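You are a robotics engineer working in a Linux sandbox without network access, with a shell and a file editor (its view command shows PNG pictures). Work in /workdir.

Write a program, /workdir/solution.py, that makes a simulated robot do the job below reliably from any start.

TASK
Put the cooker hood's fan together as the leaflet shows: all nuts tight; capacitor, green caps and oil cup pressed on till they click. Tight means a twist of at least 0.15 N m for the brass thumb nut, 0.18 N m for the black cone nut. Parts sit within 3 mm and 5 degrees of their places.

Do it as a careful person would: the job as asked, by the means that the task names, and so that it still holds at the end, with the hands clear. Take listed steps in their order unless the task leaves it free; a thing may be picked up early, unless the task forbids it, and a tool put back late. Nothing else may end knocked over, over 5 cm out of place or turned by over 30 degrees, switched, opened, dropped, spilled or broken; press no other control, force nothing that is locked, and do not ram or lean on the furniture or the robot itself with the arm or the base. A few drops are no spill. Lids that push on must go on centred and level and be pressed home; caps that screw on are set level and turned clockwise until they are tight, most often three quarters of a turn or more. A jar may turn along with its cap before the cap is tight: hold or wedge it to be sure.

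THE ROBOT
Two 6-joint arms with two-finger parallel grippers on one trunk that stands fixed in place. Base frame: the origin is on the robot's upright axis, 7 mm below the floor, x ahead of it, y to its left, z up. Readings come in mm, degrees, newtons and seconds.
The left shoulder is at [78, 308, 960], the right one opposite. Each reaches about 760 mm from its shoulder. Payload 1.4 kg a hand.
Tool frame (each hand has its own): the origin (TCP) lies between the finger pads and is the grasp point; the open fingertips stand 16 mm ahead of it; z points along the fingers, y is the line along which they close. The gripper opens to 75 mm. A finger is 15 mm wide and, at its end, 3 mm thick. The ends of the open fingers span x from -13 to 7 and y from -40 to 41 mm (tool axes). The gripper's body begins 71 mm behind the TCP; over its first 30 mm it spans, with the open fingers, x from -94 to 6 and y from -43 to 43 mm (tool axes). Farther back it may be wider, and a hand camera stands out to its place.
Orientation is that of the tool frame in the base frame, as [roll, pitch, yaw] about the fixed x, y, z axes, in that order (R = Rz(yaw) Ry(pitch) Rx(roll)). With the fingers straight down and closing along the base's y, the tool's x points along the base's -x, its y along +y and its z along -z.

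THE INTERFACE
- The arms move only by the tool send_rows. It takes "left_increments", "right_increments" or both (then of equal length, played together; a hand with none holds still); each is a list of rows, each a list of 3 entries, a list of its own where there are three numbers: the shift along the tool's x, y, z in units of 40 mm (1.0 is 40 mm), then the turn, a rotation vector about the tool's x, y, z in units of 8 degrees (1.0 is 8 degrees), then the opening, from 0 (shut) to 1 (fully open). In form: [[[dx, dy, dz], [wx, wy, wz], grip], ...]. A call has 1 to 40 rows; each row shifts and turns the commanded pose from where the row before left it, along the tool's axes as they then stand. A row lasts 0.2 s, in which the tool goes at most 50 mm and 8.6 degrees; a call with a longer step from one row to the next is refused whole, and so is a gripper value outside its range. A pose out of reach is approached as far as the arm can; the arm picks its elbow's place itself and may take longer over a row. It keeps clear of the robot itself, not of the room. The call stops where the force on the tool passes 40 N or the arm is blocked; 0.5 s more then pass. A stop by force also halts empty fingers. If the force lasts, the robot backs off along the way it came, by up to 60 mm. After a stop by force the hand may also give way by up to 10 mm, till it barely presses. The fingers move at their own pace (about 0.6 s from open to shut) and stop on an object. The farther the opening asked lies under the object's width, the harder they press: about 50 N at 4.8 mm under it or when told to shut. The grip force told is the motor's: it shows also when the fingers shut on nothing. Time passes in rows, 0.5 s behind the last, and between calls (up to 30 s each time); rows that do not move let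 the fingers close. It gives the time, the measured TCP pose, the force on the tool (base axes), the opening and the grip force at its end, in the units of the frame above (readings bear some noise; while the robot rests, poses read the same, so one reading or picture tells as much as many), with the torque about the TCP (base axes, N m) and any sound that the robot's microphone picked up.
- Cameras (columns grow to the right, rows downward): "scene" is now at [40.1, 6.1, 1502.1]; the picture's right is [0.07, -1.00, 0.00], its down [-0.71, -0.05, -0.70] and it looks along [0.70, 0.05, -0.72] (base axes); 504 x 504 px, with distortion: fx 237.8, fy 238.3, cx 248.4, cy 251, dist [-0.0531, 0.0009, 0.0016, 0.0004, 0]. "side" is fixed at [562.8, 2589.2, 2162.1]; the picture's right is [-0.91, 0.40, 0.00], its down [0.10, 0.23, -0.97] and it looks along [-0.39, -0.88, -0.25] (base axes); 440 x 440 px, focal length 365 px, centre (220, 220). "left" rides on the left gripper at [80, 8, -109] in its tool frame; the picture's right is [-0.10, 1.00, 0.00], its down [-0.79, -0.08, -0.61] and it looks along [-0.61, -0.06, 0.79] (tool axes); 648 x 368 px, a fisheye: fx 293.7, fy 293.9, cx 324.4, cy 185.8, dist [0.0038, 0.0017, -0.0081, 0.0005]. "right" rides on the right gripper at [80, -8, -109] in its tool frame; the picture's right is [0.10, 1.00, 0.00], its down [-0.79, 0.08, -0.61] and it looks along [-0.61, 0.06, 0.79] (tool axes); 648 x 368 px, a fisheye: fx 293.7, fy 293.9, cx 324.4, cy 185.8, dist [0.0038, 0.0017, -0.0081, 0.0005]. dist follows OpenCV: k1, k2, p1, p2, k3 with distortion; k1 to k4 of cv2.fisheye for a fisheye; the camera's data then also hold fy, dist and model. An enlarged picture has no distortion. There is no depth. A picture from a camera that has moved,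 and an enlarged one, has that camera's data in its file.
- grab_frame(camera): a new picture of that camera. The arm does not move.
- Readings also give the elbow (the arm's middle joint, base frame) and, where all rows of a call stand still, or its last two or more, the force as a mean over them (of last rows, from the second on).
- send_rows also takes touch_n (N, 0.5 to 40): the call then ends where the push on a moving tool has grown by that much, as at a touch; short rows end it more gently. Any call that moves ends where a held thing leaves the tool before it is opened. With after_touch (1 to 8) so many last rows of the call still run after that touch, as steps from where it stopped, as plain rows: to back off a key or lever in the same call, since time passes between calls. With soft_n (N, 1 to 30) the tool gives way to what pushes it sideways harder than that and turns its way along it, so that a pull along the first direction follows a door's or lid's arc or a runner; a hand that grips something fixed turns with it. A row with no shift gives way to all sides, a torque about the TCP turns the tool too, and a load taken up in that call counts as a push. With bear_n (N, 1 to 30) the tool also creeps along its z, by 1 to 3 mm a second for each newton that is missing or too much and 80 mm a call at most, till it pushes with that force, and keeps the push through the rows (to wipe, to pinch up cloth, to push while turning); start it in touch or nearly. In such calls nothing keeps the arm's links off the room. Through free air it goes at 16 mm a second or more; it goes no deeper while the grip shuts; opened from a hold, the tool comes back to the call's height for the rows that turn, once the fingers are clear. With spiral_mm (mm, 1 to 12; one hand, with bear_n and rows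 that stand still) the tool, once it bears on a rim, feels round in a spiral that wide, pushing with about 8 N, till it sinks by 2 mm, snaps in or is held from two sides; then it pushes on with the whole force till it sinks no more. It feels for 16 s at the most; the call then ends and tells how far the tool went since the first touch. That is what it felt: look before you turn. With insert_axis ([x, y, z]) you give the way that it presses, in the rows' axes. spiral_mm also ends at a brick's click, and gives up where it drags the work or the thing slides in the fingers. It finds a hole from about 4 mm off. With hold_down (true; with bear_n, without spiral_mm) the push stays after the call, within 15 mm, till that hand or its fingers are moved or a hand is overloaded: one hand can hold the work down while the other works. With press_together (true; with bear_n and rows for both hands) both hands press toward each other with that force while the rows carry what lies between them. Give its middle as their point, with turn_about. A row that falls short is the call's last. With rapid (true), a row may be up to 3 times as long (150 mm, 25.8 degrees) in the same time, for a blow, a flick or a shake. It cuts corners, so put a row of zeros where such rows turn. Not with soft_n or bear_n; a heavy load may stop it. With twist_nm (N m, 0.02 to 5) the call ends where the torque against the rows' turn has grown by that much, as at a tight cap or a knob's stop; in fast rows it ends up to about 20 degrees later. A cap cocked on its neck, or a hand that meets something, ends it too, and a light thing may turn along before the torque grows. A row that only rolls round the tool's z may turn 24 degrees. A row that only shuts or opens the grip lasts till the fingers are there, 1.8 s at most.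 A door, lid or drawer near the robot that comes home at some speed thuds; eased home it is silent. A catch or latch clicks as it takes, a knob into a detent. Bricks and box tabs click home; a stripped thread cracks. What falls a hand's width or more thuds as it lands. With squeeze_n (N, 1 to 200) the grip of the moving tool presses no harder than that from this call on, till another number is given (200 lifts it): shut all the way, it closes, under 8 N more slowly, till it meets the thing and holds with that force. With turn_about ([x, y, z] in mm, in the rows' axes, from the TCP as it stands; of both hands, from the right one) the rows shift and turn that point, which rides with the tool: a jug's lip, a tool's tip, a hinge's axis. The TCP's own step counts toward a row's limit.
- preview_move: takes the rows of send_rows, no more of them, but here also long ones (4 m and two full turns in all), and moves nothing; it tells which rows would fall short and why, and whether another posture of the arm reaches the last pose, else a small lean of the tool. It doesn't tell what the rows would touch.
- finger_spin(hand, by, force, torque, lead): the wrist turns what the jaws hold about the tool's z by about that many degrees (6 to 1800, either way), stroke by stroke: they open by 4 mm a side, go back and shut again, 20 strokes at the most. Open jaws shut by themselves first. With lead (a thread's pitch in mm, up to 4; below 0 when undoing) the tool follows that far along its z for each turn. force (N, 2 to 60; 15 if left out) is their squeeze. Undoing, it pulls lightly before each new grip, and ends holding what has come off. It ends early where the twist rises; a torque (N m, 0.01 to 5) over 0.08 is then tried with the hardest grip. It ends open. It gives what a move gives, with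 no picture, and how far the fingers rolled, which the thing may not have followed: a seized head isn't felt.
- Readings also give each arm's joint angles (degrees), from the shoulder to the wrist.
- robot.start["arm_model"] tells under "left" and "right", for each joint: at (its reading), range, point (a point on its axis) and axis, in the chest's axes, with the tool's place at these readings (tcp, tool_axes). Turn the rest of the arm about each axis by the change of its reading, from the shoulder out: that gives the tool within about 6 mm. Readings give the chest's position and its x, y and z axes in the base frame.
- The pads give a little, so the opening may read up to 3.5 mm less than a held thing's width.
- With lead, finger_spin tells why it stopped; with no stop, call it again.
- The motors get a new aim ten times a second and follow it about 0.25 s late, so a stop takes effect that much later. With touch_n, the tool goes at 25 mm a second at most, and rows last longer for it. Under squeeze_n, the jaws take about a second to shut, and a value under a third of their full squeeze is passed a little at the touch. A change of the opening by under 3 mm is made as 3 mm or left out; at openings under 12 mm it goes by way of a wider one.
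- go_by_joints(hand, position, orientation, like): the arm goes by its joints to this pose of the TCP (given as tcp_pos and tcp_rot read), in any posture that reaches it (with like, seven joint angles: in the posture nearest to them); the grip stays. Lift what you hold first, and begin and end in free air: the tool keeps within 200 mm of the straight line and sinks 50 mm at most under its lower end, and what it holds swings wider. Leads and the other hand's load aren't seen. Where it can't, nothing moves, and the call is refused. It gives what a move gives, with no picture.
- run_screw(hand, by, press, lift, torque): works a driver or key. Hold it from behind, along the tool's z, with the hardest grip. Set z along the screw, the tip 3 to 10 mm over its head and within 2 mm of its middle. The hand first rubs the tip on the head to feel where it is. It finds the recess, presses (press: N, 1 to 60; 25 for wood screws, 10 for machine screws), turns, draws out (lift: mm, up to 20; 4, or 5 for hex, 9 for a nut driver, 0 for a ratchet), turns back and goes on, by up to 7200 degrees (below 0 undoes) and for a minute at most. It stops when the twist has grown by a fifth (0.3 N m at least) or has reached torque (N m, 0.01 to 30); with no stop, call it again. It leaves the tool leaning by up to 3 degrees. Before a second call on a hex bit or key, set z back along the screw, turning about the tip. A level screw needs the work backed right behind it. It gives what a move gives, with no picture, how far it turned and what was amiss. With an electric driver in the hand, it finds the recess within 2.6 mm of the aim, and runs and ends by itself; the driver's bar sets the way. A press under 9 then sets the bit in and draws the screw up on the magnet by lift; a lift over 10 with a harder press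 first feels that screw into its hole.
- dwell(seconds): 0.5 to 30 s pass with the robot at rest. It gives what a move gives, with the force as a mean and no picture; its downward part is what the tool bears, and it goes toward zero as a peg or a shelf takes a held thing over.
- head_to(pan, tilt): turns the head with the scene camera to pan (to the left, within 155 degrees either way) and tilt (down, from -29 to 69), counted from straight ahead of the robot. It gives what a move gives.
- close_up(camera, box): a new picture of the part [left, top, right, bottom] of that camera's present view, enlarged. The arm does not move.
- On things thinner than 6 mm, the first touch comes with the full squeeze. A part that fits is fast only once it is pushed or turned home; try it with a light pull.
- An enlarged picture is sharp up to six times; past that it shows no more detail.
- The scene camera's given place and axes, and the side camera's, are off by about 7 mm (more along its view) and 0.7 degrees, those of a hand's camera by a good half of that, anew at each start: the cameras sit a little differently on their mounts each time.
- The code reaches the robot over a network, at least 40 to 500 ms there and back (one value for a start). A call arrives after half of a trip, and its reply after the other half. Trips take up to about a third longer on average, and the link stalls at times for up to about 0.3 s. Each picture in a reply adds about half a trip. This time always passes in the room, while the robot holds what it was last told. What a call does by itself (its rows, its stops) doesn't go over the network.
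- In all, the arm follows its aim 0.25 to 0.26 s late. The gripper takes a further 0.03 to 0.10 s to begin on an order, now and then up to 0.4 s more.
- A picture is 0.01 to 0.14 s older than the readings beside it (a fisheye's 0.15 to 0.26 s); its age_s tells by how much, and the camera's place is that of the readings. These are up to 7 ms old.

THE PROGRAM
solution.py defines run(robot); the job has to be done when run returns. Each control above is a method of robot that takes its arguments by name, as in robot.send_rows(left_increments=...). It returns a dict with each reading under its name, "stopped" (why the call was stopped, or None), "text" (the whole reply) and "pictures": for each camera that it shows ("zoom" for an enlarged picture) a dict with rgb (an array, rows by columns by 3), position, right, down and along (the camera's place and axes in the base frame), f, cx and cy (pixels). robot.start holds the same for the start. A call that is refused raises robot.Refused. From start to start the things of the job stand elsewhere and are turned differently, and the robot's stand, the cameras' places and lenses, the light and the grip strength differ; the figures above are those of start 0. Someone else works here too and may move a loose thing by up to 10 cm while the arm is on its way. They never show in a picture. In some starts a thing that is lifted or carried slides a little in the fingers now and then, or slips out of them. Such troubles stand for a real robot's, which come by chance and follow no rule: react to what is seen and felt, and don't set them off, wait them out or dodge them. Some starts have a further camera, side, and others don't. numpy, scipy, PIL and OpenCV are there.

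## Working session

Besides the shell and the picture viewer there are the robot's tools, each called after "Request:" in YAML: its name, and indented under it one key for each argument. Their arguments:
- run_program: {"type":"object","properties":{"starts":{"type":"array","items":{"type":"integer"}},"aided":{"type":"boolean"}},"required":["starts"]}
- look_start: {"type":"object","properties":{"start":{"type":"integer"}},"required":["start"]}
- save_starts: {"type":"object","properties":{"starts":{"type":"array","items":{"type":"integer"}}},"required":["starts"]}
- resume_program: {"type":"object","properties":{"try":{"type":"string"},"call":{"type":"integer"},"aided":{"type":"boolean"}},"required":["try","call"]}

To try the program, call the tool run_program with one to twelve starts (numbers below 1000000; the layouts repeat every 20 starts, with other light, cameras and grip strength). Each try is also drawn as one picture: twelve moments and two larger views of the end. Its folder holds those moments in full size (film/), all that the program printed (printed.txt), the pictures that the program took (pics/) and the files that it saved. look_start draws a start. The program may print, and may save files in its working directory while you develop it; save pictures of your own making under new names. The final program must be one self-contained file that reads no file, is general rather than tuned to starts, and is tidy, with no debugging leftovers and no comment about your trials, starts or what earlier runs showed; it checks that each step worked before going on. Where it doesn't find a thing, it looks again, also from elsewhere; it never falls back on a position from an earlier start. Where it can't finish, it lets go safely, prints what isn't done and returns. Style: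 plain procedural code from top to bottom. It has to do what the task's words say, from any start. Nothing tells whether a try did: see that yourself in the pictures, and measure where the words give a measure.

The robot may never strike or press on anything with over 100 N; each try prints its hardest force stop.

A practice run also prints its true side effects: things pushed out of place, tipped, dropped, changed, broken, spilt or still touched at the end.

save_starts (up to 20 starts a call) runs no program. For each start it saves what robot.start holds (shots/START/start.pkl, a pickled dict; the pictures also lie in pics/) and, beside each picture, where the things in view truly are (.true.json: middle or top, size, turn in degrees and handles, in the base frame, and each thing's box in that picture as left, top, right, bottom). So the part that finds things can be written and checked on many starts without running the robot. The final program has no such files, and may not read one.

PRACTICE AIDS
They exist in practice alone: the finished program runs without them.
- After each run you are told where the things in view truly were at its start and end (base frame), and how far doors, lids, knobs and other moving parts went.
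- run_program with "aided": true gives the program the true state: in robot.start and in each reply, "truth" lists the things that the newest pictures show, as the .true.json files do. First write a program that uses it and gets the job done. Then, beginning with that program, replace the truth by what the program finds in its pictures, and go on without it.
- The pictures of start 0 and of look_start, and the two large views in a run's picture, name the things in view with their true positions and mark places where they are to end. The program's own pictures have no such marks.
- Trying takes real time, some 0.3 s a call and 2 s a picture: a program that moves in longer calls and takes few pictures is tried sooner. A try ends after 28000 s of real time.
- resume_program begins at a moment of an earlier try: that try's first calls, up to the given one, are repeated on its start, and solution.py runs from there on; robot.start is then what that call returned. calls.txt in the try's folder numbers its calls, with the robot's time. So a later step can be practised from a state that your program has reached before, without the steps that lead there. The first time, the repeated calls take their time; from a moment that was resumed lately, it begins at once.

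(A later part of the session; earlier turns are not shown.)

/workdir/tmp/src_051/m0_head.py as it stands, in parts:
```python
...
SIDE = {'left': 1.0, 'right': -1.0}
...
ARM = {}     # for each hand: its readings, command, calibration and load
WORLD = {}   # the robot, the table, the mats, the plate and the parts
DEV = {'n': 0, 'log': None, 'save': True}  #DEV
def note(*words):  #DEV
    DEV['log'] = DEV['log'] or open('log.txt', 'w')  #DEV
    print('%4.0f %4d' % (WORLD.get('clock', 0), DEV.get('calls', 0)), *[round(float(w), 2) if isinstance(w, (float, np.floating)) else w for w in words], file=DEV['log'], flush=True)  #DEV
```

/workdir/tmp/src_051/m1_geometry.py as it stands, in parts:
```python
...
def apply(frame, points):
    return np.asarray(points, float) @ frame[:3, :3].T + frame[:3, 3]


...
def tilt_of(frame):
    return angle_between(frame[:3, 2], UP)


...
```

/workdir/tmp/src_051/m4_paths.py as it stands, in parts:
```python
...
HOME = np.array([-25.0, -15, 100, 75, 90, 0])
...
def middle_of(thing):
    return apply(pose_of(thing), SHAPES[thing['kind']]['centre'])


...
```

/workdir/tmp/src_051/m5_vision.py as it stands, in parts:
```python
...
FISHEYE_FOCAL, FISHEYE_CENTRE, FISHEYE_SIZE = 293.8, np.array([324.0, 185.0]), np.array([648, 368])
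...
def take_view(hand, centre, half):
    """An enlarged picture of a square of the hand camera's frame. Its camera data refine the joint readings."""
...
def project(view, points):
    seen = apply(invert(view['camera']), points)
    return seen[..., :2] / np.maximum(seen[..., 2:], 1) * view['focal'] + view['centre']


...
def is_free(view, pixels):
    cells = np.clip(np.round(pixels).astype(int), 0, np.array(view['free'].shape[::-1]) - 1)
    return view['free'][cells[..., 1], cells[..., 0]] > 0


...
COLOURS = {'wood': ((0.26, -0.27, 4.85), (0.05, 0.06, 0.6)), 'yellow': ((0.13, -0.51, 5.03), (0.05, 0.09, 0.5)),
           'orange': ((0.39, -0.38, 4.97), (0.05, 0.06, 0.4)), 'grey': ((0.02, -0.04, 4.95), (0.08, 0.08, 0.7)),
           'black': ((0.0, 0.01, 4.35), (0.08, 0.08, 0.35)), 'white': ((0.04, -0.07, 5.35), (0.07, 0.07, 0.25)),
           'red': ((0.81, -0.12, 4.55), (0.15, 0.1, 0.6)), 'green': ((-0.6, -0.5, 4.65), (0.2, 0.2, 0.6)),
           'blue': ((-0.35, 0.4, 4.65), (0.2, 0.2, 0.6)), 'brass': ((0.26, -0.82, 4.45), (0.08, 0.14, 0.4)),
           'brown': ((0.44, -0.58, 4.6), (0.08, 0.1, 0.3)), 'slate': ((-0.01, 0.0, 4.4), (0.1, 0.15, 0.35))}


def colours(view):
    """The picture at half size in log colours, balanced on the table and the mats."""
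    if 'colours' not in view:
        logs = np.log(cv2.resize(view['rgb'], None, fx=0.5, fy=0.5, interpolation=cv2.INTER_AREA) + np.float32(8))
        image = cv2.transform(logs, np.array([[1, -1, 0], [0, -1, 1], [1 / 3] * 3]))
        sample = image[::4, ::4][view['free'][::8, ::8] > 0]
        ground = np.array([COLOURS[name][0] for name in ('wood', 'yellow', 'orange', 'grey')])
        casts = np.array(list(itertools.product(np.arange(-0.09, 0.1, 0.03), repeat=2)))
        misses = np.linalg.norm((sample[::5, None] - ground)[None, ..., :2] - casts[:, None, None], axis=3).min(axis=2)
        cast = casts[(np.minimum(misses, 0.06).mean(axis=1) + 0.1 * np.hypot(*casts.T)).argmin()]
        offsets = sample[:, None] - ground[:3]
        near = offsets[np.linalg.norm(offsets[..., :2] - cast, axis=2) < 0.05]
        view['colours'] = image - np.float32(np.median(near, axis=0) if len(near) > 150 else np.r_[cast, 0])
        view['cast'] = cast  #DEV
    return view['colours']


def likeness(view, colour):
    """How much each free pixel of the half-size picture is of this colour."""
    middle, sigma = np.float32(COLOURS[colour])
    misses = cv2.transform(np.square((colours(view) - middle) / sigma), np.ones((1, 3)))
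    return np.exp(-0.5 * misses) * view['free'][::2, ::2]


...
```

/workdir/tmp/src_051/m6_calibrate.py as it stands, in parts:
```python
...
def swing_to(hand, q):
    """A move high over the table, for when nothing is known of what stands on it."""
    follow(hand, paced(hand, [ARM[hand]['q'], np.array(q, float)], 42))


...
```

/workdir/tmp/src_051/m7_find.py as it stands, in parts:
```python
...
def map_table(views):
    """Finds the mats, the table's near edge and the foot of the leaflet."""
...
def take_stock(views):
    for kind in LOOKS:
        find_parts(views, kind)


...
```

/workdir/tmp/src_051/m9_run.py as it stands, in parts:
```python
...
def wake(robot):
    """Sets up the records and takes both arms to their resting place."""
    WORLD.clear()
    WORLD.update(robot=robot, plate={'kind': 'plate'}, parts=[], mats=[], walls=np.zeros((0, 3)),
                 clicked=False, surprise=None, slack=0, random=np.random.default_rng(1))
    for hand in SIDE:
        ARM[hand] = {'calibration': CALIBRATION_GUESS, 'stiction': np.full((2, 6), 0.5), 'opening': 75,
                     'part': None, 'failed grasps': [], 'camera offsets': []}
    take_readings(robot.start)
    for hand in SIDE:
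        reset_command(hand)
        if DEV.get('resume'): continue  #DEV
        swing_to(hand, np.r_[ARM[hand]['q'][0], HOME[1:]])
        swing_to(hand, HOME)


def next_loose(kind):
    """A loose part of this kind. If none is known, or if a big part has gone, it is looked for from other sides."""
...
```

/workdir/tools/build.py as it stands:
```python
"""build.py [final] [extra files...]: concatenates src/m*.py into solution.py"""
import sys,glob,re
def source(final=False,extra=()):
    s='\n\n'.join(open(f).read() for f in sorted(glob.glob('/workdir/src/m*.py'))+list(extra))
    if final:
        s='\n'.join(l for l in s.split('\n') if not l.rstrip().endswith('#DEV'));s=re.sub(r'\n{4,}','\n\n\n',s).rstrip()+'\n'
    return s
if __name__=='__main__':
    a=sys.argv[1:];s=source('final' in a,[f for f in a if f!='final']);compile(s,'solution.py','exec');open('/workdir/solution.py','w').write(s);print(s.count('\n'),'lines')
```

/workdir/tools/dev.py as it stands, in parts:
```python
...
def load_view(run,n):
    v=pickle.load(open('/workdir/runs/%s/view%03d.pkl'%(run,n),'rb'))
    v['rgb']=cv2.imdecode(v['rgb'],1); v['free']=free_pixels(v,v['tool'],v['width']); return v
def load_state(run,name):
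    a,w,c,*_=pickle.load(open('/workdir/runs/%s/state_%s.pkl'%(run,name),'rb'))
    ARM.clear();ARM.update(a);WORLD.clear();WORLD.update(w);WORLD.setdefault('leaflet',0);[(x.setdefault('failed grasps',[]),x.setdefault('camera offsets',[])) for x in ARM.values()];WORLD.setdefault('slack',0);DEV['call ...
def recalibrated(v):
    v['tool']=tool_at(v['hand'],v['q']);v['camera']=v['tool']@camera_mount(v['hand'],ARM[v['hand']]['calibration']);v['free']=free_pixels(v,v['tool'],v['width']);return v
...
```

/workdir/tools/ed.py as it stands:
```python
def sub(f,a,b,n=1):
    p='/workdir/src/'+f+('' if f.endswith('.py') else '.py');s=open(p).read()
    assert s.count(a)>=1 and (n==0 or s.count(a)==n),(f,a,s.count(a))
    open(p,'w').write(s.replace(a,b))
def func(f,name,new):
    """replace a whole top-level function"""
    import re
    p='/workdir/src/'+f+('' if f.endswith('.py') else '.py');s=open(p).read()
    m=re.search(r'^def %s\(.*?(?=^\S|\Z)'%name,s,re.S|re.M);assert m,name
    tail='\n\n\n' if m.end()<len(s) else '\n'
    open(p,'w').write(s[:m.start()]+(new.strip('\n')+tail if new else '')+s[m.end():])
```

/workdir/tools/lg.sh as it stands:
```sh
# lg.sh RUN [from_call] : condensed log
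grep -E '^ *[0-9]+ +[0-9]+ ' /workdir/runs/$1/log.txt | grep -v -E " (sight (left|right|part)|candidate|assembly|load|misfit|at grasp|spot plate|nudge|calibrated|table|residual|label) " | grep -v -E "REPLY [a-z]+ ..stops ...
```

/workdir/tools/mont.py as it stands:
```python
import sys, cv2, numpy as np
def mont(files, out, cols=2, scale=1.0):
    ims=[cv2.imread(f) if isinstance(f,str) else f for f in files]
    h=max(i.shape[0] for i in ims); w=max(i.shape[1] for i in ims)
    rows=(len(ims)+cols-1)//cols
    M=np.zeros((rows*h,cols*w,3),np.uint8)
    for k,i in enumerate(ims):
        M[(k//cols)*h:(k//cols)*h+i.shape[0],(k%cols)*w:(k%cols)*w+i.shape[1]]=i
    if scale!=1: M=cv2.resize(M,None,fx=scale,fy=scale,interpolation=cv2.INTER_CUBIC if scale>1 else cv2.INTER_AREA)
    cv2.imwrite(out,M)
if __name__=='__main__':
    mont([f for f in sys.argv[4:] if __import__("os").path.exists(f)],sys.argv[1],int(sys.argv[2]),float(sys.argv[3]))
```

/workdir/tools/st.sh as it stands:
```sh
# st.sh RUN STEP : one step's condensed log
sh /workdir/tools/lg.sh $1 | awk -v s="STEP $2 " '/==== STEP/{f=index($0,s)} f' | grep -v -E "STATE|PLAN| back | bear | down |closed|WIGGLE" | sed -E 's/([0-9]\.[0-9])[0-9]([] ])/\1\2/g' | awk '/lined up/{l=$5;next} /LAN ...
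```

```bash
cd /workdir; sync; ls runs/053_start219 | wc -l; grep -v "nudge\|residual\|assembly\|lined up" runs/053_start219/log.txt | cut -c1-190 | head -150
```

```text
178
  17    9 mount left [0.05 0.1  0.28]
  17    9 spot plate left 1 0.71
  22   12 sight left 2 0.72 [ 1.19  4.32 90.82 71.54 86.76  1.68] [-8.54  6.03 -1.14 -0.36 -0.82  0.04]
  26   14 sight left 3 0.83 [ 41.03 -26.3  140.92  15.98 118.48  72.69] [ 1.32 -1.43  3.88 -0.33 -0.68 -0.36]
  31   16 sight left 4 0.76 [-21.72 -12.92 122.86  29.72  59.28 -95.06] [ 1.5  -4.33  0.22 -0.62 -0.99 -0.23]
  36   18 mount left [ 0.05 -0.15 -0.04]
  36   18 sight left 5 0.8 [ 51.43  25.63  71.58  74.23 120.71  60.17] [-0.06 -0.33 -0.69  0.12  0.   -0.11]
  39   20 sight left 6 0.79 [ 42.61 -16.76 119.02  60.33 104.87 -11.13] [-0.4   0.63 -0.33 -0.1  -0.09  0.02]
  43   22 sight left 7 0.8 [   7.96   15.99   82.95   76.25   96.38 -102.8 ] [-1.31  0.14 -0.49 -0.05 -0.05  0.13]
  49   24 sight left 8 0.81 [  4.   -24.8  130.35  21.32  64.97  58.21] [-0.09  1.5  -0.73  0.13 -0.07  0.04]
  52   26 sight left 9 0.71 [-17.71  21.47 102.16  40.83  30.45  -8.26] [2.45 1.66 1.73 0.91 0.27 0.08]
  57   28 sight left 10 0.86 [ 2.13 20.96 73.21 76.52 78.9  97.42] [-1.9  -1.79  0.42 -0.19 -0.04 -0.13]
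  61   30 sight left 11 0.81 [ 31.19 -17.32 101.18  66.89 102.96  71.63] [-0.33 -0.19 -0.06  0.04 -0.01 -0.09]
  68   33 mount right [-0.02 -0.13  0.17]
  68   33 sight right 12 0.76 [47.37 23.8  63.92 62.31 91.57  0.35] [17.45  9.99 30.03  2.98 -2.87 -1.56]
  71   35 sight right 13 0.82 [ 19.24  27.92  68.86  55.24  55.77 -56.66] [ 5.64 -5.41 -5.93 -0.12  0.61 -0.07]
  76   37 sight right 14 0.78 [ 53.09  -7.94 122.82   7.06  86.07  70.85] [-0.54  0.54 -0.06  0.18 -0.02  0.13]
  81   39 sight right 15 0.78 [ 42.89   4.91 118.5  -10.95  97.35 -51.68] [ 2.26 -1.09  0.3   0.09 -0.03 -0.45]
  86   41 mount right [-0.07 -0.09  0.17]
  86   41 sight right 16 0.77 [32.64 36.65 73.78 28.93 38.86 22.27] [ 0.68 -1.16  0.18 -0.12 -0.01 -0.17]
  92   43 sight right 17 0.83 [ 38.02  20.7   88.63  47.69  91.79 -94.81] [-0.38 -1.36 -1.75 -0.26 -0.03 -0.11]
  96   45 sight right 18 0.82 [ 64.52   8.84  96.76  41.85 125.67  12.67] [ 0.92  0.03  2.26  0.18 -0.14  0.08]
 100   47 sight right 19 0.74 [44.95 19.64 69.48 72.06 90.81 75.16] [ 0.62 -1.08 -0.6  -0.03  0.   -0.17]
 104   49 sight right 20 0.8 [32.6  15.82 94.98 30.07 76.69  6.45] [0.07 0.08 0.01 0.05 0.02 0.05]
 107   51 sight right 21 0.75 [31.8  34.54 49.94 72.12 62.83 18.88] [ 0.31  0.29 -0.46 -0.03  0.06 -0.06]
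 112   53 sight right 22 0.78 [  22.5    24.6    92.62   33.23   60.18 -103.53] [ 0.31 -0.65  0.47 -0.09  0.09 -0.02]
 112   53 calibrated [11.36  1.74  1.74  2.3   3.09  1.73  3.38  1.56 11.04  3.37  1.12  3.18  1.13  3.08  3.76  2.23  1.78  2.41  1.48  0.74  1.54  1.96] [0.68 0.49 0.55 0.64 0.48 0.58] 
 [ 0.25  0.22  0.37  1.86  0.98  3.11  0.    0.36 -0.13  0.53 -0.21  0.   -0.41  2.74 -0.9   0.03 -0.02 -0.06 -1.2  -0.17 -0.73 -0.21 -0.81 -0.11] 
 [-0.21 -0.5   0.6   2.25 -1.02 -1.3   0.    0.48  0.06  0.45 -0.29  0.   -0.27  0.78 13.72 -0.05  0.06  0.03  1.2   0.17  0.73 -0.74 -0.73 -0.1 ] [525.   232.76 743.37]
 140   72 mount right [-0.01  0.03  0.08]
 169   95 mount left [ 0.07 -0.   -0.05]
 174   99 table 1.71 [-245.39   84.61  134.04  455.04 -243.39  363.61 -803.55 -252.55] [165.  160.5  10. ] [303.5 275.5  10. ] -273.81 [  0.01 166.61] [-227.51  165.49]
 174   99 candidate housing [504. 620. 849.] 0.27 0.79 0.24
 174   99 candidate housing [452. 268. 849.] 0.07 0.14 0.73
 174   99 candidate motor [390. -40. 769.] 0.18 0.73 0.14
 174   99 candidate impeller [564.   4. 764.] 0.21 0.71 0.39
 174   99 candidate impeller [458. 284. 764.] 0.19 0.17 20.77
 174   99 candidate impeller [474. 166. 764.] 0.13 0.13 14.38
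 174   99 candidate impeller [552. 296. 764.] 0.12 0.15 16.55
 174   99 candidate impeller [640. 646. 764.] 0.11 0.0 6.14
 174   99 candidate impeller [570. 178. 764.] 0.07 0.13 6.04
 174   99 candidate grease guard [448. 292. 763.] 0.19 0.15 12.76
 174   99 candidate grease guard [464. 154. 763.] 0.14 0.15 23.47
 174   99 candidate grease guard [566. 306. 763.] 0.12 0.14 2.34
 174   99 candidate grease guard [650. 640. 763.] 0.08 0.0 16.36
 174   99 candidate grease guard [582. 170. 763.] 0.08 0.19 12.82
 174   99 candidate oil cup [ 536. -200.  764.] 0.07 0.8 0.56
 174   99 candidate oil cup [596. -76. 764.] 0.03 0.24 90.53
 174   99 candidate oil cup [410. -86. 764.] 0.03 0.0 90.12
 174   99 candidate oil cup [ 444. -508.  764.] 0.03 0.39 143.76
 174   99 candidate oil cup [ 592. -228.  764.] 0.03 0.42 89.62
 174   99 candidate oil cup [ 602. -186.  764.] 0.03 0.35 26.43
 174   99 candidate capacitor [418. 320. 758.] 0.18 0.55 70.26
 174   99 candidate capacitor [604. 342. 758.] 0.17 0.4 4.21
 174   99 candidate capacitor [440. 122. 758.] 0.13 0.52 90.74
 174   99 candidate capacitor [628. 146. 758.] 0.11 0.29 0.79
 174   99 candidate capacitor [248. 708. 758.] 0.08 0.43 92.04
 174   99 candidate capacitor [658. 382. 758.] 0.07 0.5 90.24
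 174   99 candidate cone nut [606. 774. 762.] 0.13 0.0 90.0
 174   99 candidate cone nut [566. 762. 762.] 0.11 0.0 90.0
 174   99 candidate cone nut [638. 726. 762.] 0.1 0.0 90.01
 174   99 candidate cone nut [528. 736. 762.] 0.1 0.0 90.0
 174   99 candidate cone nut [650. 798. 762.] 0.08 0.0 144.22
 174   99 candidate cone nut [590. 666. 762.] 0.08 0.0 0.0
 174   99 candidate cone nut [618. 604. 762.] 0.08 0.0 142.39
 174   99 candidate cone nut [510. 710. 762.] 0.07 0.0 90.0
 174   99 candidate spacer [650. 386. 757.] 0.22 0.41 90.13
 174   99 candidate spacer [458. 848. 757.] 0.16 0.32 30.98
 174   99 candidate spacer [600. 836. 757.] 0.15 0.39 39.52
 174   99 candidate spacer [436. 840. 757.] 0.15 0.46 100.41
 174   99 candidate spacer [662. 260. 757.] 0.15 0.39 34.26
 174   99 candidate spacer [666. 240. 757.] 0.14 0.49 90.16
 174   99 candidate spacer [660. 286. 757.] 0.14 0.39 89.86
 174   99 candidate spacer [434. 114. 757.] 0.14 0.36 99.46
 174   99 candidate thumb nut [306. 538. 760.] 0.38 0.74 0.49
 174   99 candidate thumb nut [300. 618. 760.] 0.34 0.75 0.34
 174   99 candidate thumb nut [288. 692. 760.] 0.32 0.73 5.2
 174   99 candidate rubber mount [330. 486. 756.] 0.44 0.88 0.15
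 174   99 candidate rubber mount [372. 400. 756.] 0.42 0.88 0.12
 174   99 candidate rubber mount [532. 380. 756.] 0.39 0.86 0.12
 174   99 candidate green cap [274. 370. 758.] 0.39 0.78 0.1
 174   99 candidate green cap [606. 436. 758.] 0.3 0.79 0.06
 174   99 candidate green cap [550. 440. 758.] 0.29 0.78 0.05
 264  145 candidate grease guard [450. 292. 763.] 0.18 0.15 9.34
 264  145 candidate grease guard [566. 306. 763.] 0.1 0.15 6.17
 264  145 candidate grease guard [650. 648. 763.] 0.09 0.0 6.04
 264  145 candidate grease guard [464. 154. 763.] 0.09 0.0 22.54
 264  145 candidate grease guard [584. 172. 763.] 0.08 0.18 19.54
 264  145 candidate cone nut [584. 758. 762.] 0.1 0.0 90.0
 264  145 candidate cone nut [504. 702. 762.] 0.09 0.0 89.97
 264  145 candidate cone nut [626. 756. 762.] 0.08 0.0 143.64
 264  145 candidate cone nut [638. 686. 762.] 0.08 0.0 90.0
 264  145 candidate cone nut [698. 640. 762.] 0.07 0.0 149.74
 264  145 candidate cone nut [576. 700. 762.] 0.07 0.0 0.0
 264  145 candidate spacer [666. 242. 757.] 0.2 0.57 89.95
 264  145 candidate spacer [650. 388. 757.] 0.2 0.48 90.4
 264  145 candidate spacer [662. 262. 757.] 0.16 0.38 35.53
 264  145 candidate spacer [458. 848. 757.] 0.15 0.3 33.42
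 264  145 candidate spacer [270. 704. 757.] 0.15 0.0 90.11
 264  145 candidate spacer [654. 350. 757.] 0.15 0.37 34.21
 264  145 candidate spacer [302. 708. 757.] 0.15 0.0 89.77
 264  145 candidate spacer [436. 840. 757.] 0.15 0.44 105.83
 264  145 STATE stock cpu 53.21
 276  147 label [-1.34 -6.9 ] 0.07
 276  147 inspect capacitor left 67 0.45 95.01 [-2.79 -0.51  2.85]
 286  153 candidate grease guard [446. 294. 763.] 0.21 0.23 18.98
 286  153 candidate grease guard [462. 156. 763.] 0.18 0.25 15.86
 286  153 candidate grease guard [ 658. -238.  763.] 0.11 0.0 None
 286  153 candidate grease guard [560. 304. 763.] 0.1 0.44 16.52
 286  153 candidate grease guard [578. 178. 763.] 0.08 0.26 21.08
 286  153 candidate grease guard [648. -88. 763.] 0.08 0.0 4.32
 286  153 candidate capacitor [ 638. -252.  758.] 0.19 0.72 91.98
 286  153 candidate capacitor [416. 320. 758.] 0.18 0.42 97.81
 286  153 candidate capacitor [646. 378. 758.] 0.17 0.46 90.18
 286  153 candidate capacitor [ 672. -100.  758.] 0.16 0.0 90.01
 286  153 candidate capacitor [650. 514. 758.] 0.15 0.0 107.66
 286  153 candidate capacitor [440. 126. 758.] 0.14 0.58 78.7
 286  153 candidate capacitor [624. 150. 758.] 0.13 0.27 89.93
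 286  153 candidate capacitor [ 678. -214.  758.] 0.12 0.7 85.78
 286  153 candidate cone nut [642. 514. 762.] 0.14 0.0 37.82
 286  153 candidate cone nut [658. -80. 762.] 0.13 0.0 90.0
 286  153 candidate cone nut [632. -50. 762.] 0.09 0.0 90.0
 286  153 candidate cone nut [566. 146. 762.] 0.08 0.29 90.02
 286  153 candidate cone nut [458. 130. 762.] 0.08 0.4 150.53
 286  153 candidate cone nut [424. 222. 762.] 0.08 0.25 89.97
 286  153 candidate cone nut [546. 334. 762.] 0.07 0.51 99.71
 286  153 PULL right [   6.9  -102.76   38.69] 48.0 [-119.23  -27.57    0.  ] [-119.85  -23.2     0.      0.      0.      2.53]
 323  167 find plate 72 0.74
 323  167 pulled [-105.22  -45.46    0.47   -0.08   -0.01   -7.99]
 323  167 PULL right [ 57.26 -32.96  33.14] 24.0 [-29.27 -24.88   0.  ] [-27.32 -26.12   0.     0.     0.    -2.13]
 338  176 find plate 74 0.82
 338  176 pulled [-22.63 -14.57   0.6   -0.01  -0.14   1.84]
 338  176 STATE plate cpu 67.63
 338  176 ==== STEP 0 capacitor
 347  179 inspect housing left 75 0.8 0.24 [ 0.19 -0.39  0.08]
 412  225 candidate grease guard [456. 242. 763.] 0.18 0.18 9.61
 412  225 candidate grease guard [330. 242. 763.] 0.15 0.12 15.98
 412  225 candidate grease guard [454. 106. 763.] 0.14 0.16 23.29
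 412  225 candidate grease guard [648. 662. 763.] 0.1 0.0 0.09
 412  225 candidate grease guard [ 650. -234.  763.] 0.09 0.0 10.06
 412  225 candidate cone nut [598. 672. 762.] 0.11 0.0 0.0
 412  225 candidate cone nut [580. 772. 762.] 0.1 0.27 133.65
 412  225 candidate cone nut [634. 728. 762.] 0.09 0.0 89.98
 412  225 candidate cone nut [506. 734. 762.] 0.08 0.0 0.0
 412  225 candidate cone nut [654. 640. 762.] 0.07 0.0 32.85
 480  271 candidate grease guard [454. 242. 763.] 0.17 0.13 22.02
 480  271 candidate grease guard [332. 242. 763.] 0.15 0.14 16.62
 480  271 candidate grease guard [454. 106. 763.] 0.15 0.17 13.28
 480  271 candidate grease guard [334. 106. 763.] 0.09 0.16 15.99
 480  271 candidate grease guard [ 648. -232.  763.] 0.09 0.0 9.01
```

```bash
cd /workdir/tools; cat > u76.py <<'E'
from dev import *
run='053_start219';load_state(run,'stock')
ims=[]
for n in list(range(23,45)):
    v=load_view(run,n);colours(v);print(n,v['hand'],v['cast'],end='; ')
    ims.append(cv2.resize(v['rgb'][::-1,::-1,::-1],(250,250),interpolation=cv2.INTER_AREA))
while len(ims)%6: ims.append(ims[0]*0)
cv2.imwrite('/tmp/m.jpg',np.vstack([np.hstack(ims[i:i+6]) for i in range(0,len(ims),6)]))
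E
python3 u76.py
```

```text
23 right [0.   0.03]; 24 right [0.   0.03]; 25 right [0.   0.03]; 26 right [0.   0.03]; 27 right [0.   0.03]; 28 right [ 0.09 -0.06]; 29 right [ 0.09 -0.06]; 30 right [ 0.09 -0.06]; 31 right [ 0.09 -0.03]; 32 right [0.   0.03]; 33 right [0.   0.03]; 34 left [0.03 0.  ]; 35 left [ 0.03 -0.03]; 36 left [ 0.03 -0.03]; 37 left [ 0.03 -0.03]; 38 left [0.03 0.  ]; 39 left [0.03 0.  ]; 40 left [0.03 0.  ]; 41 left [ 0.03 -0.03]; 42 left [ 0.03 -0.03]; 43 left [0.03 0.  ]; 44 left [0.03 0.  ]; 
```

View /tmp/m.jpg

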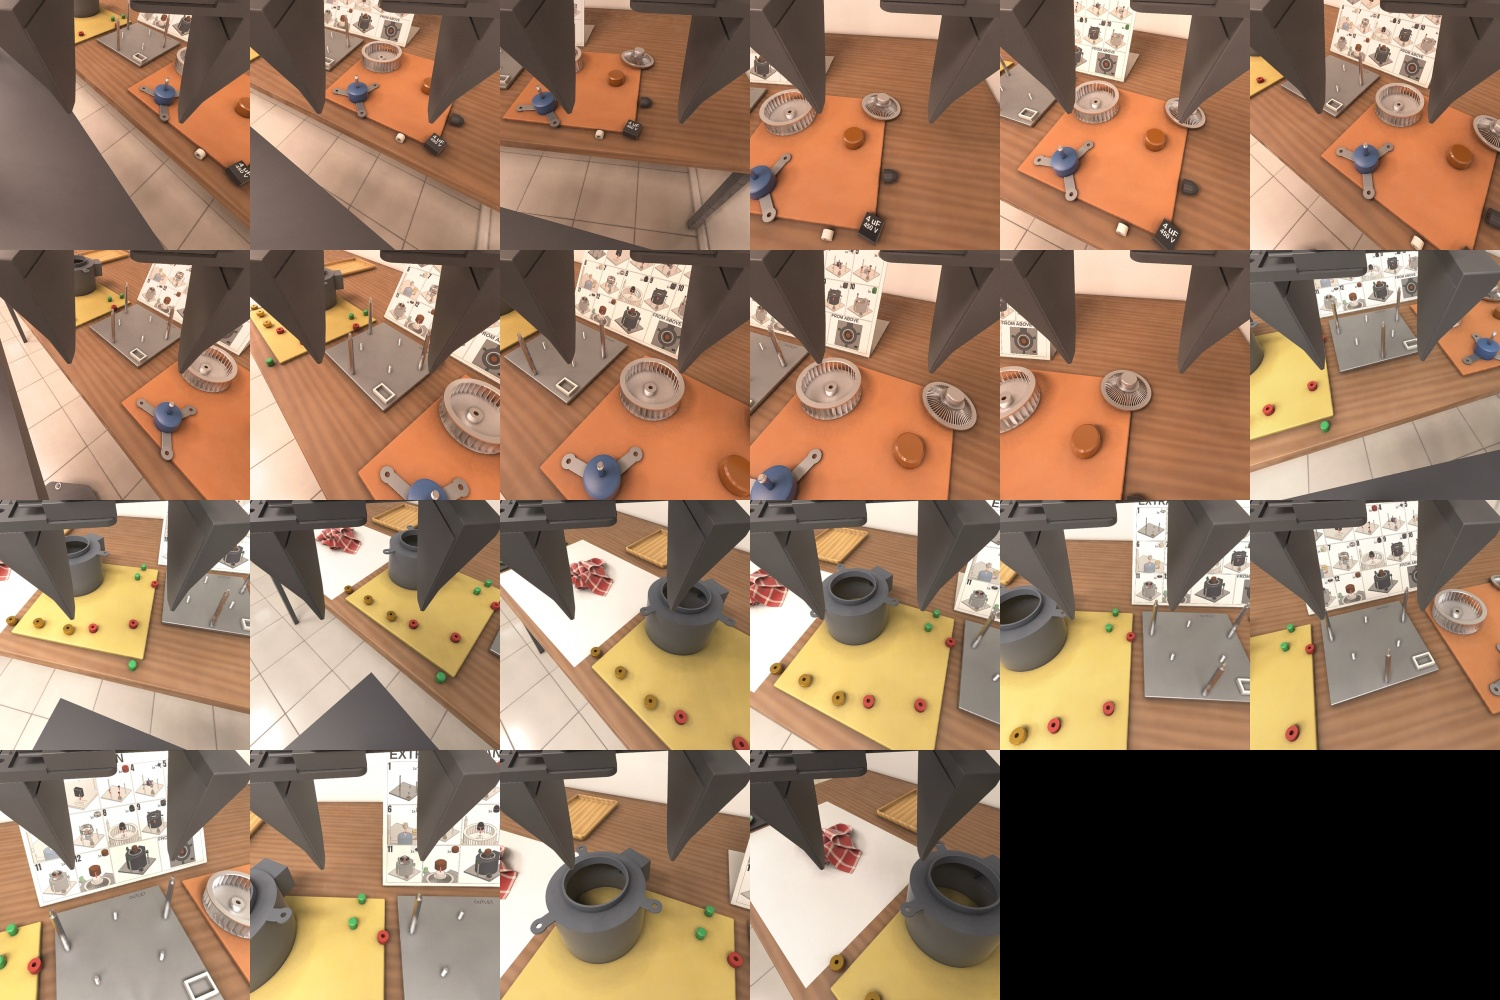

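```bash
cd /workdir; cat src/m6_calibrate.py; cd tools; cat > u77.py <<'E'
from dev import *
def logs(v):
    L=np.log(cv2.resize(v['rgb'], None, fx=0.5, fy=0.5, interpolation=cv2.INTER_AREA) + np.float32(8))
    return cv2.transform(L, np.array([[1, -1, 0], [0, -1, 1], [1 / 3] * 3]))
import re
A=[]
for r in sorted(glob.glob('../runs/053_*')+glob.glob('../runs/049_*')+glob.glob('../runs/048_*')+glob.glob('../runs/045_*')):
    run=os.path.basename(r)
    try: load_state(run,'stock')
    except: continue
    txt=open(r+'/log.txt').read();cal=[int(x) for x in re.findall(r'sight (?:left|right) (\d+)',txt.split('calibrated')[0])]
    out=[]
    for hand in SIDE:
        P=[];F=[];C=[]
        for n in cal:
            v=load_view(run,n)
            if v['hand']!=hand: continue
            recalibrated(v)
            px=project(v,apply(WORLD['plate']['pose'],[(x,y,11.4) for x in range(-90,91,20) for y in range(-90,91,20)]));px=px[is_free(v,px)]
            c,rw=(px//2).astype(int).T;P.append(np.median(logs(v)[rw,c],axis=0))
        for n in range(max(cal)+1,max(cal)+23):
            v=load_view(run,n)
            if v['hand']!=hand: continue
            I=logs(v);C.append((I-colours(v))[0,0])
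            m=cv2.erode(1-v['free'][::2,::2],np.ones((25,25),np.uint8))>0;F.append(np.median(I[m],axis=0))
        P,F,C=map(np.array,(P,F,C));c=np.median(C,axis=0)
        A.append(np.r_[c[:2],(np.median(P,axis=0)-c)[:2],(np.median(F,axis=0)-c)[:2],np.abs(C-c).max(axis=0)[:2]])
        if np.abs(c[:2]).max()>0.075 or A[-1][6:].max()>0.04 or '219' in run:print(run,hand,A[-1],P.std(axis=0)[:2])
A=np.array(A);np.set_printoptions(precision=3);print(np.percentile(A,[0,5,50,95,100],axis=0))
E
python3 u77.py
```

```text
# -------------------------------------------- finding the plate, calibrating

GRID_STEP = 2.0
GRID = np.stack(np.meshgrid(np.arange(80, 900, GRID_STEP), np.arange(-760, 900, GRID_STEP), indexing='ij'), axis=-1)


def from_above(view, image, height):
    """An image that lies over this view, laid out on the grid at a height."""
    scale = len(image) / len(view['rgb'])
    lens = np.diag([view['focal'] * scale, view['focal'] * scale, 1])
    lens[:2, 2] = (view['centre'] + 0.5) * scale - 0.5
    plane = np.array([[0, GRID_STEP, GRID[0, 0, 0]], [GRID_STEP, 0, GRID[0, 0, 1]], [0, 0, height], [0, 0, 1]])
    warp = lens @ invert(view['camera'])[:3] @ plane
    rows, columns = GRID.shape[:2]
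    ahead = np.arange(rows)[:, None] * warp[2, 1] > -warp[2, 2] - np.arange(columns) * warp[2, 0]
    return ahead * cv2.warpPerspective(image.astype(np.float32), warp, (columns, rows),
                                       flags=cv2.INTER_LINEAR | cv2.WARP_INVERSE_MAP)


def disc(radius):
    return cv2.getStructuringElement(cv2.MORPH_ELLIPSE, (2 * radius + 1, 2 * radius + 1))


def spot_plate(view):
    """Tries the plate's shape on each grey square of the picture."""
    eye = view['camera'][:3, 3]
    height = shoulder(view['hand'])[2] - 210
    grey = (from_above(view, likeness(view, 'grey'), height) > 0.25).astype(np.uint8)
    grey = cv2.morphologyEx(cv2.morphologyEx(grey, cv2.MORPH_CLOSE, disc(3)), cv2.MORPH_OPEN, disc(10))
    model, doubt, guesses = model_of('plate'), spread(15, 15, 15, 5, 5, 5), []
    for contour in cv2.findContours(grey, cv2.RETR_EXTERNAL, cv2.CHAIN_APPROX_SIMPLE)[0]:
        (column, row), sides, angle = cv2.minAreaRect(contour)
        if not 150 < GRID_STEP * min(sides) <= GRID_STEP * max(sides) < 330:
            continue
        middle = np.r_[GRID[0, 0] + GRID_STEP * np.array([row, column]), height]
        for yaw, skew, scale in itertools.product((0, 90, 180, 270), (-3, 0, 3), (0.9, 0.95, 1, 1.05, 1.1)):
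            guess = pose(rot_z(yaw + skew - angle), eye + (middle - eye) * scale - PLATE_SLAB[2] * UP)
            guesses.append(align(view, model, guess, doubt))
    guesses.sort(key=lambda guess: -guess[1])
    fits = [fit(view, model, guess, doubt, start=guess, widths=(10, 7, 5, 4, 3, 2, 1.4, 1)) for guess, _ in guesses[:6]]
    return max(fits, key=lambda found: found['score'], default={'score': 0.0})


def sight_plate(view, sway):
    """Fits the plate freely, from a camera whose roll is unsure by sway degrees."""
    model, expected, camera = model_of('plate'), WORLD['plate']['pose'], view['camera']
    doubt = spread(*[6 * sway] * 3, 4, 4, 4)
    guesses = [align(view, model, shifted(turned_about(expected, camera[:3, 3], rotation_of(camera[:3, 2] * roll)),
                                          camera[:3, 2] * depth), doubt)
               for roll in np.arange(1 - sway, sway, 2) for depth in np.arange(2 - sway, sway, 3) * 4]
    guesses.sort(key=lambda guess: -guess[1])
    fits = [fit(view, model, guess, spread(20, 20, 20, 5, 5, 5), start=guess, widths=(8, 5, 3.5, 2.5, 1.5, 1)[first:])
            for guess, _ in guesses[:3] for first in (0, 3)]
    return max(fits, key=lambda found: found['score'])


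def adjust_calibration(sights):
    """Solves for both arms' errors and the plate's place from all sights of the plate."""
    hands = list(SIDE)
    plate, middle = WORLD['plate']['pose'], pose(np.eye(3), SHAPES['plate']['centre'])
    values = np.r_[np.ravel([ARM[hand]['calibration'] for hand in hands]), plate[:3, 3], heading(plate[:3, 0])]
    guess = np.r_[np.ravel([CALIBRATION_GUESS] * 2), values[48:]]
    trust = np.diag(1 / np.square(np.r_[np.ravel([CALIBRATION_SIGMA] * 2), [500] * 4]))

    def miss(values, hand, q, seen):
        calibration = values[:48].reshape(2, 4, 6)[hands.index(hand)]
        camera = true_tool(hand, calibration, q) @ camera_mount(hand, calibration)
        error = difference(camera @ seen @ middle, pose(rot_z(values[51]), values[48:51]) @ middle)
        return error / (0.4, 0.4, 0.4, 0.09, 0.09, 0.09)

    for turn in range(4):
        firmness, pull = trust.copy(), trust @ (guess - values)
        for sight in sights:
            error = miss(values, *sight)
            used = np.r_[24 * hands.index(sight[0]) + np.arange(24), 48:52]
            slopes = np.zeros((6, 52))
            slopes[:, used] = np.array([miss(values + step, *sight) - error for step in 0.05 * np.eye(52)[used]]).T * 20
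            weight = 1 / (1 + error @ error / 30) if turn > 1 else 1
            firmness += weight * slopes.T @ slopes
            pull -= weight * slopes.T @ error
        values = values + np.linalg.solve(firmness, pull)
    DEV['cal'] = np.array([length(miss(values, *sight)) for sight in sights]), np.sqrt(np.linalg.inv(firmness).diagonal())[[12, 13, 14, 36, 37, 38]]  #DEV
    for hand, calibration in zip(hands, values[:48].reshape(2, 4, 6)):
        ARM[hand]['calibration'] = calibration
    WORLD['plate']['pose'] = pose(rot_z(values[51]), values[48:51])
    WORLD['table'] = values[50]


def swing_to(hand, q):
    """A move high over the table, for when nothing is known of what stands on it."""
    follow(hand, paced(hand, [ARM[hand]['q'], np.array(q, float)], 42))


def first_sight_of_plate():
    for slew, wrist, hand in itertools.product((30, 8, 52, -15), (68, 55, 82), SIDE):
        swing_to(OTHER[hand], HOME)
        swing_to(hand, [slew, -15, 100, wrist, 90, 0])
        view = take_view(hand, FISHEYE_CENTRE, 184)
        found = spot_plate(view)
        note('spot plate', hand, view['n'], found['score'])  #DEV
        if found['score'] > 0.55:
            show(view, 'first', (model_of('plate'), found['pose']))  #DEV
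            WORLD['plate']['pose'] = found['pose']
            return hand, view['q'], invert(view['camera']) @ found['pose']
    raise RuntimeError('the back plate was not found')


def is_lofty(hand, q):
    """Whether the hand stays over the tallest part, short of the leaflet and away from the other hand."""
    corners = apply(tool_at(hand, q), np.vstack([BODY_CORNERS, (0, 0, FINGER_TIP)]))
    return (corners[:, 2].min() > WORLD['table'] + 175 and corners[:, 0].max() < WORLD['plate']['pose'][0, 3] + 60
            and corners[:, 0].min() > 110 and -110 < (SIDE[hand] * corners[:, 1]).min()
            and np.abs(corners[:, 1]).max() < 540)


def calibrate():
    """Looks at the plate from many postures to learn where the hands and cameras really are."""
    sights = [first_sight_of_plate()]
    adjust_calibration(sights)
    for hand in (sights[0][0], OTHER[sights[0][0]]):
        swing_to(OTHER[hand], HOME)
        visited = []
        for _ in range(18):
            known = sum(sight[0] == hand for sight in sights)
            if known == 11:
                break
            options = viewpoints(hand, apply(WORLD['plate']['pose'], 35 * UP), 290, 520, 120, 28 if known > 1 else 5)
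            options.sort(key=lambda q: -min([length((q - old) * (2, 1, 1, 1, 1.3, 0.8)) for old in visited],
                                            default=-abs(q[5]) - abs(q[4] - 90)))
            goal = next((q for q in options if q[2] > 48 and is_lofty(hand, q)
                         and tool_at(hand, (q + ARM[hand]['q']) / 2)[2, 3] > WORLD['table'] + 190), None)
            if goal is None:
                continue
            visited.append(goal)
            swing_to(hand, goal)
            view = photograph(hand, apply(WORLD['plate']['pose'], 45 * UP), 165 if known > 1 else 210)
            found = sight_plate(view, 7 if known == 0 else 5 if known < 4 else 3)
            note('sight', hand, view['n'], found['score'], goal, difference(found['pose'], WORLD['plate']['pose']))  #DEV
            show(view, 'sight %.2f' % found['score'], (model_of('plate'), found['pose']))  #DEV
            if found['score'] > 0.5:
                sights.append((hand, view['q'], invert(view['camera']) @ found['pose']))
                adjust_calibration(sights)
        if known < 6:
            raise RuntimeError('the %s arm could not be calibrated' % hand)
    DEV['sights'] = sights  #DEV
    note('calibrated', *DEV['cal'], '\n', ARM['left']['calibration'].ravel(), '\n', ARM['right']['calibration'].ravel(), WORLD['plate']['pose'][:3, 3])  #DEV
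045_start155 right [-0.06  0.04  0.02 -0.05  0.05 -0.06  0.06  0.04] [0. 0.]
045_start158 left [ 0.03 -0.08  0.02 -0.05  0.05 -0.05  0.01  0.01] [0. 0.]
045_start158 right [ 0.01 -0.08  0.03 -0.05  0.06 -0.06  0.01  0.01] [0.01 0.01]
048_start163 left [ 0.08 -0.04  0.   -0.04  0.04 -0.04  0.1   0.07] [0.01 0.01]
048_start165 left [ 0.06 -0.03  0.01 -0.06  0.04 -0.06  0.09  0.05] [0.01 0.01]
049_start185 left [ 0.06 -0.    0.01 -0.05  0.03 -0.05  0.07  0.04] [0.01 0.01]
053_start210 left [ 0.03  0.01  0.04 -0.08  0.03 -0.05  0.04  0.05] [0.02 0.02]
053_start219 left [ 0.03 -0.01  0.03 -0.05  0.05 -0.04  0.01  0.01] [0.   0.01]
053_start219 right [-0.    0.04  0.15 -0.15  0.19 -0.15  0.12  0.09] [0.01 0.01]
[[-0.062 -0.084 -0.007 -0.154  0.025 -0.153  0.002  0.003]
 [-0.034 -0.05   0.008 -0.059  0.033 -0.062  0.003  0.006]
 [ 0.004 -0.     0.023 -0.048  0.048 -0.049  0.007  0.012]
 [ 0.061  0.04   0.035 -0.041  0.058 -0.034  0.063  0.043]
 [ 0.076  0.069  0.152 -0.018  0.185 -0.018  0.121  0.093]]
```

```bash
cd /workdir/tools; cat > /tmp/e.py <<'E'
from ed import *
func('m5_vision','colours','''def log_colours(view):
    logs = np.log(cv2.resize(view['rgb'], None, fx=0.5, fy=0.5, interpolation=cv2.INTER_AREA) + np.float32(8))
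    return cv2.transform(logs, np.array([[1, -1, 0], [0, -1, 1], [1 / 3] * 3]))


def colour_cast(view):
    """The camera's tint, as it shows on the hand's own grey fingers."""
    fingers = cv2.erode(1 - view['free'][::2, ::2], np.ones((25, 25), np.uint8)) > 0
    return np.median(log_colours(view)[fingers], axis=0)[:2] - FINGER_TINT


def colours(view):
    """The picture at half size in log colours, balanced on the table and the mats."""
    if 'colours' not in view:
        image, cast = log_colours(view), ARM[view['hand']]['cast']
        sample = image[::4, ::4][view['free'][::8, ::8] > 0]
        offsets = sample[:, None] - [COLOURS[name][0] for name in ('wood', 'yellow', 'orange')]
        near = offsets[np.linalg.norm(offsets[..., :2] - cast, axis=2) < 0.05]
        view['colours'] = image - np.float32(np.median(near, axis=0) if len(near) > 150 else np.r_[cast, 0])
    return view['colours']
''')
sub('m5_vision',"""(0.1, 0.15, 0.35))}
""","""(0.1, 0.15, 0.35))}
FINGER_TINT = (0.048, -0.049)
""")
sub('m9_run',"""        swing_to(hand, HOME)
""","""        swing_to(hand, HOME)
        ARM[hand]['cast'] = colour_cast(take_view(hand, FISHEYE_CENTRE, 184))
        note('cast', ARM[hand]['cast'])  #DEV
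""")
E
cp ../src/m5_vision.py /tmp/m5_old.py; PYTHONPATH=.:$PYTHONPATH python3 /tmp/e.py; cat > u78.py <<'E'
from dev import *
import re
s=open('/tmp/m5_old.py').read();exec(s[s.index('def colours'):s.index('def likeness')].replace('def colours','def old_colours').replace("'colours'","'oc'"))
A=[]
for r in sorted(glob.glob('../runs/053_*')+glob.glob('../runs/049_*')+glob.glob('../runs/048_*')+glob.glob('../runs/045_*')):
    run=os.path.basename(r)
    try: load_state(run,'stock')
    except: continue
    txt=open(r+'/log.txt').read();cal=[int(x) for x in re.findall(r'sight (?:left|right) (\d+)',txt.split('calibrated')[0])]
    m=WORLD['mats'];WORLD['mats']=[];v=load_view(run,1);hand=v['hand'];c0=ARM[hand]['cast']=colour_cast(v)
    C=[];N=[]
    for n in range(max(cal)+1,max(cal)+23):
        v=load_view(run,n)
        if v['hand']==hand: I=log_colours(v);C.append((I-old_colours(v))[0,0]);N.append((I-colours(v))[0,0])
    C=np.array(C);N=np.array(N);c=np.median(C,axis=0)
    A.append(np.r_[c0-c[:2],np.abs(N-c).max(axis=0)])
A=np.array(A);np.set_printoptions(precision=3);print(np.percentile(A,[0,5,50,95,100],axis=0))
E
python3 u78.py
```

```text
[[-0.041 -0.003  0.003  0.003  0.086]
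 [-0.022 -0.001  0.005  0.005  0.119]
 [-0.009  0.008  0.008  0.009  0.176]
 [-0.004  0.024  0.021  0.018  0.237]
 [-0.002  0.037  0.053  0.036  0.282]]
```

```bash
cd /workdir/tools; cat > /tmp/e.py <<'E'
from ed import *
sub('m5_vision',"FINGER_TINT = (0.048, -0.049)","FINGER_TINT = (0.037, -0.039)")
func('m5_vision','colours','''def colours(view):
    """The picture at half size in log colours, balanced on the table and the mats."""
    if 'colours' not in view:
        image, balance = log_colours(view), np.r_[ARM[view['hand']]['cast'], 0]
        sample = image[::4, ::4][view['free'][::8, ::8] > 0]
        offsets = sample[:, None] - [COLOURS[name][0] for name in ('wood', 'yellow', 'orange')]
        for _ in range(2):
            near = offsets[np.linalg.norm((offsets - balance)[..., :2], axis=2) < 0.05]
            balance = np.median(near, axis=0) if len(near) > 150 else balance
        view['colours'] = image - np.float32(balance)
    return view['colours']
''')
E
PYTHONPATH=.:$PYTHONPATH python3 /tmp/e.py; python3 u78.py
cat > u79.py <<'E'
from dev import *
run='053_start219';load_state(run,'stock');WORLD['parts']=[];WORLD['mats']=[]
V=[load_view(run,n) for n in range(23,45)]
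for h in SIDE: ARM[h]['cast']=colour_cast([v for v in V if v['hand']==h][3]);print(ARM[h]['cast'])
map_table(V);DEV['log']=open('/dev/null','w');take_stock(V)
for p in WORLD['parts']:print(p['kind'],middle_of(p).round(),round(tilt_of(p['pose'])))
E
python3 u79.py
```

```text
[[-0.03  -0.013  0.004  0.003  0.076]
 [-0.011 -0.011  0.006  0.005  0.106]
 [ 0.002 -0.002  0.008  0.01   0.166]
 [ 0.007  0.014  0.02   0.02   0.221]
 [ 0.009  0.027  0.027  0.041  0.328]]
[ 0.04 -0.02]
[ 0.14 -0.07]
 264  145 table 6.19 [-215.    104.    143.63  465.63 -214.    109.   -490.34 -168.34] [159.5 161.   10. ] [161.5 161.   10. ] -270.63 [  0.   166.42] [-259.41  149.59]
housing [487. 616. 816.] 0
motor [387. -43. 790.] 0
impeller [563.  -5. 775.] 0
grease guard [ 650. -236.  773.] 10
oil cup [ 525. -189.  768.] 1
capacitor [ 367. -269.  758.] 93
cone nut [ 459. -289.  757.] 89
spacer [ 340. -200.  753.] 90
thumb nut [304. 536. 763.] 1
thumb nut [298. 616. 763.] 0
thumb nut [288. 693. 752.] 1
rubber mount [329. 485. 759.] 0
rubber mount [369. 399. 759.] 0
rubber mount [529. 381. 759.] 0
green cap [275. 371. 752.] 0
green cap [600. 433. 761.] 0
green cap [546. 438. 762.] 0
```

```bash
cd /workdir; sh tools/st.sh 053_start210 11 170 | grep -v "nudge\|residual" | head -90
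```

```text
1022 ==== STEP 11 housing
1022 shut in? green cap 191
1022 shut in? green cap 142
1022 shut in? green cap 30
1024 inspect housing left 256 0.7 0.4 [-2.5 0.7 -1.1]
1024 PICK left housing (150, 42, -1) [687.7 356.3 743.0]
1026 hover -2.0 37
1028 arrived [-1.5 0.4 -0.2]
1034 weight 2.4 [-0. -0.7 -1.1 -2.1 -0.0 0.0] [0. -0.4 -0.2 -0.8 0. -0.1]
1035 weight 3.7 [0.0 -0.7 -0.2 -1.1 -0.0 0.1] [0. -0.4 -0.2 -0.8 0. -0.1]
1035 SET DOWN left [489.6 370.4 741.6] 0.0
1044 inspect housing left 261 0.7 0.2 [-1.3 -1.3 -1.7]
1044 PICK left housing (105, 30, 1) [486.2 368.0 742.7]
1046 hover -0.4 37
1047 arrived [0.0 0.4 0.7]
1055 weight 4.9 [-0.1 -0.4 0.1 -0.0 -0.7 -0.0] [0. -0.2 -0.1 -0.0 -0.3 0.1]
1094 LANDED housing 276 [-0.5 0.7 6.6 -0.7 -3.3 -0.0] [-1.8 1. -3.4] miss 0.2
1098 PUSHED [-1.6 0.5 14.2 0.1 -0.0 -0.1]
1102 SEAT housing 279 0.6 [0.1 0.9 11.7] 0.47
```

```bash
cd /workdir; sh tools/st.sh 053_start208 10 170 | grep -v "nudge\|residual" | head -50; grep STEP runs/053_start210/log.txt | tail -8
```

```text
712 ==== STEP 10 cone nut
714 inspect cone nut right 224 0.6 0.4 [5.2 2.5 3.2]
714 PICK right cone nut (15, 36, 0) [440.5 -189.0 742.8]
716 hover -0.0 53.5
717 arrived [-0.2 -2.0 -0.0]
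735 LANDED cone nut 233 [0.6 0.4 0.8 0.4 0.1 -0. ] [0.4 -0.8 4.1] miss 0.0
737 PULLED [0.2 2.4 2.4] [0.9 2.8 -2.9]
742 SEAT cone nut 235 0.7 [0.3 -0.1 95.7] 0.22
742 STROKE left 15 624 416
746 SEAT cone nut 237 0.7 [0.2 -0.1 95.9] 0.13
748 SEAT cone nut 238 0.7 [0.2 -0.1 95.7] 0.39
TURNx3
756 SEAT cone nut 239 0.7 [0.3 -0.2 93.5] 0.36
TURNx3
763 SEAT cone nut 240 0.7 [0.3 -0.2 91.4 ] 0.47
TURNx3
770 SEAT cone nut 241 0.8 [0.2 -0.2 89.2] 0.19
TURNx2
787 SEAT cone nut 242 0.8 [0.2 -0.2 88.3] 0.23
1731  881 ==== STEP 9 impeller
1775  917 ==== STEP 10 cone nut
2065 1022 ==== STEP 11 housing
2181 1102 ==== STEP 12 green cap
2231 1142 ==== STEP 13 green cap
2282 1182 ==== STEP 14 green cap
2334 1224 ==== STEP 15 grease guard
2379 1256 ==== STEP 16 oil cup
```

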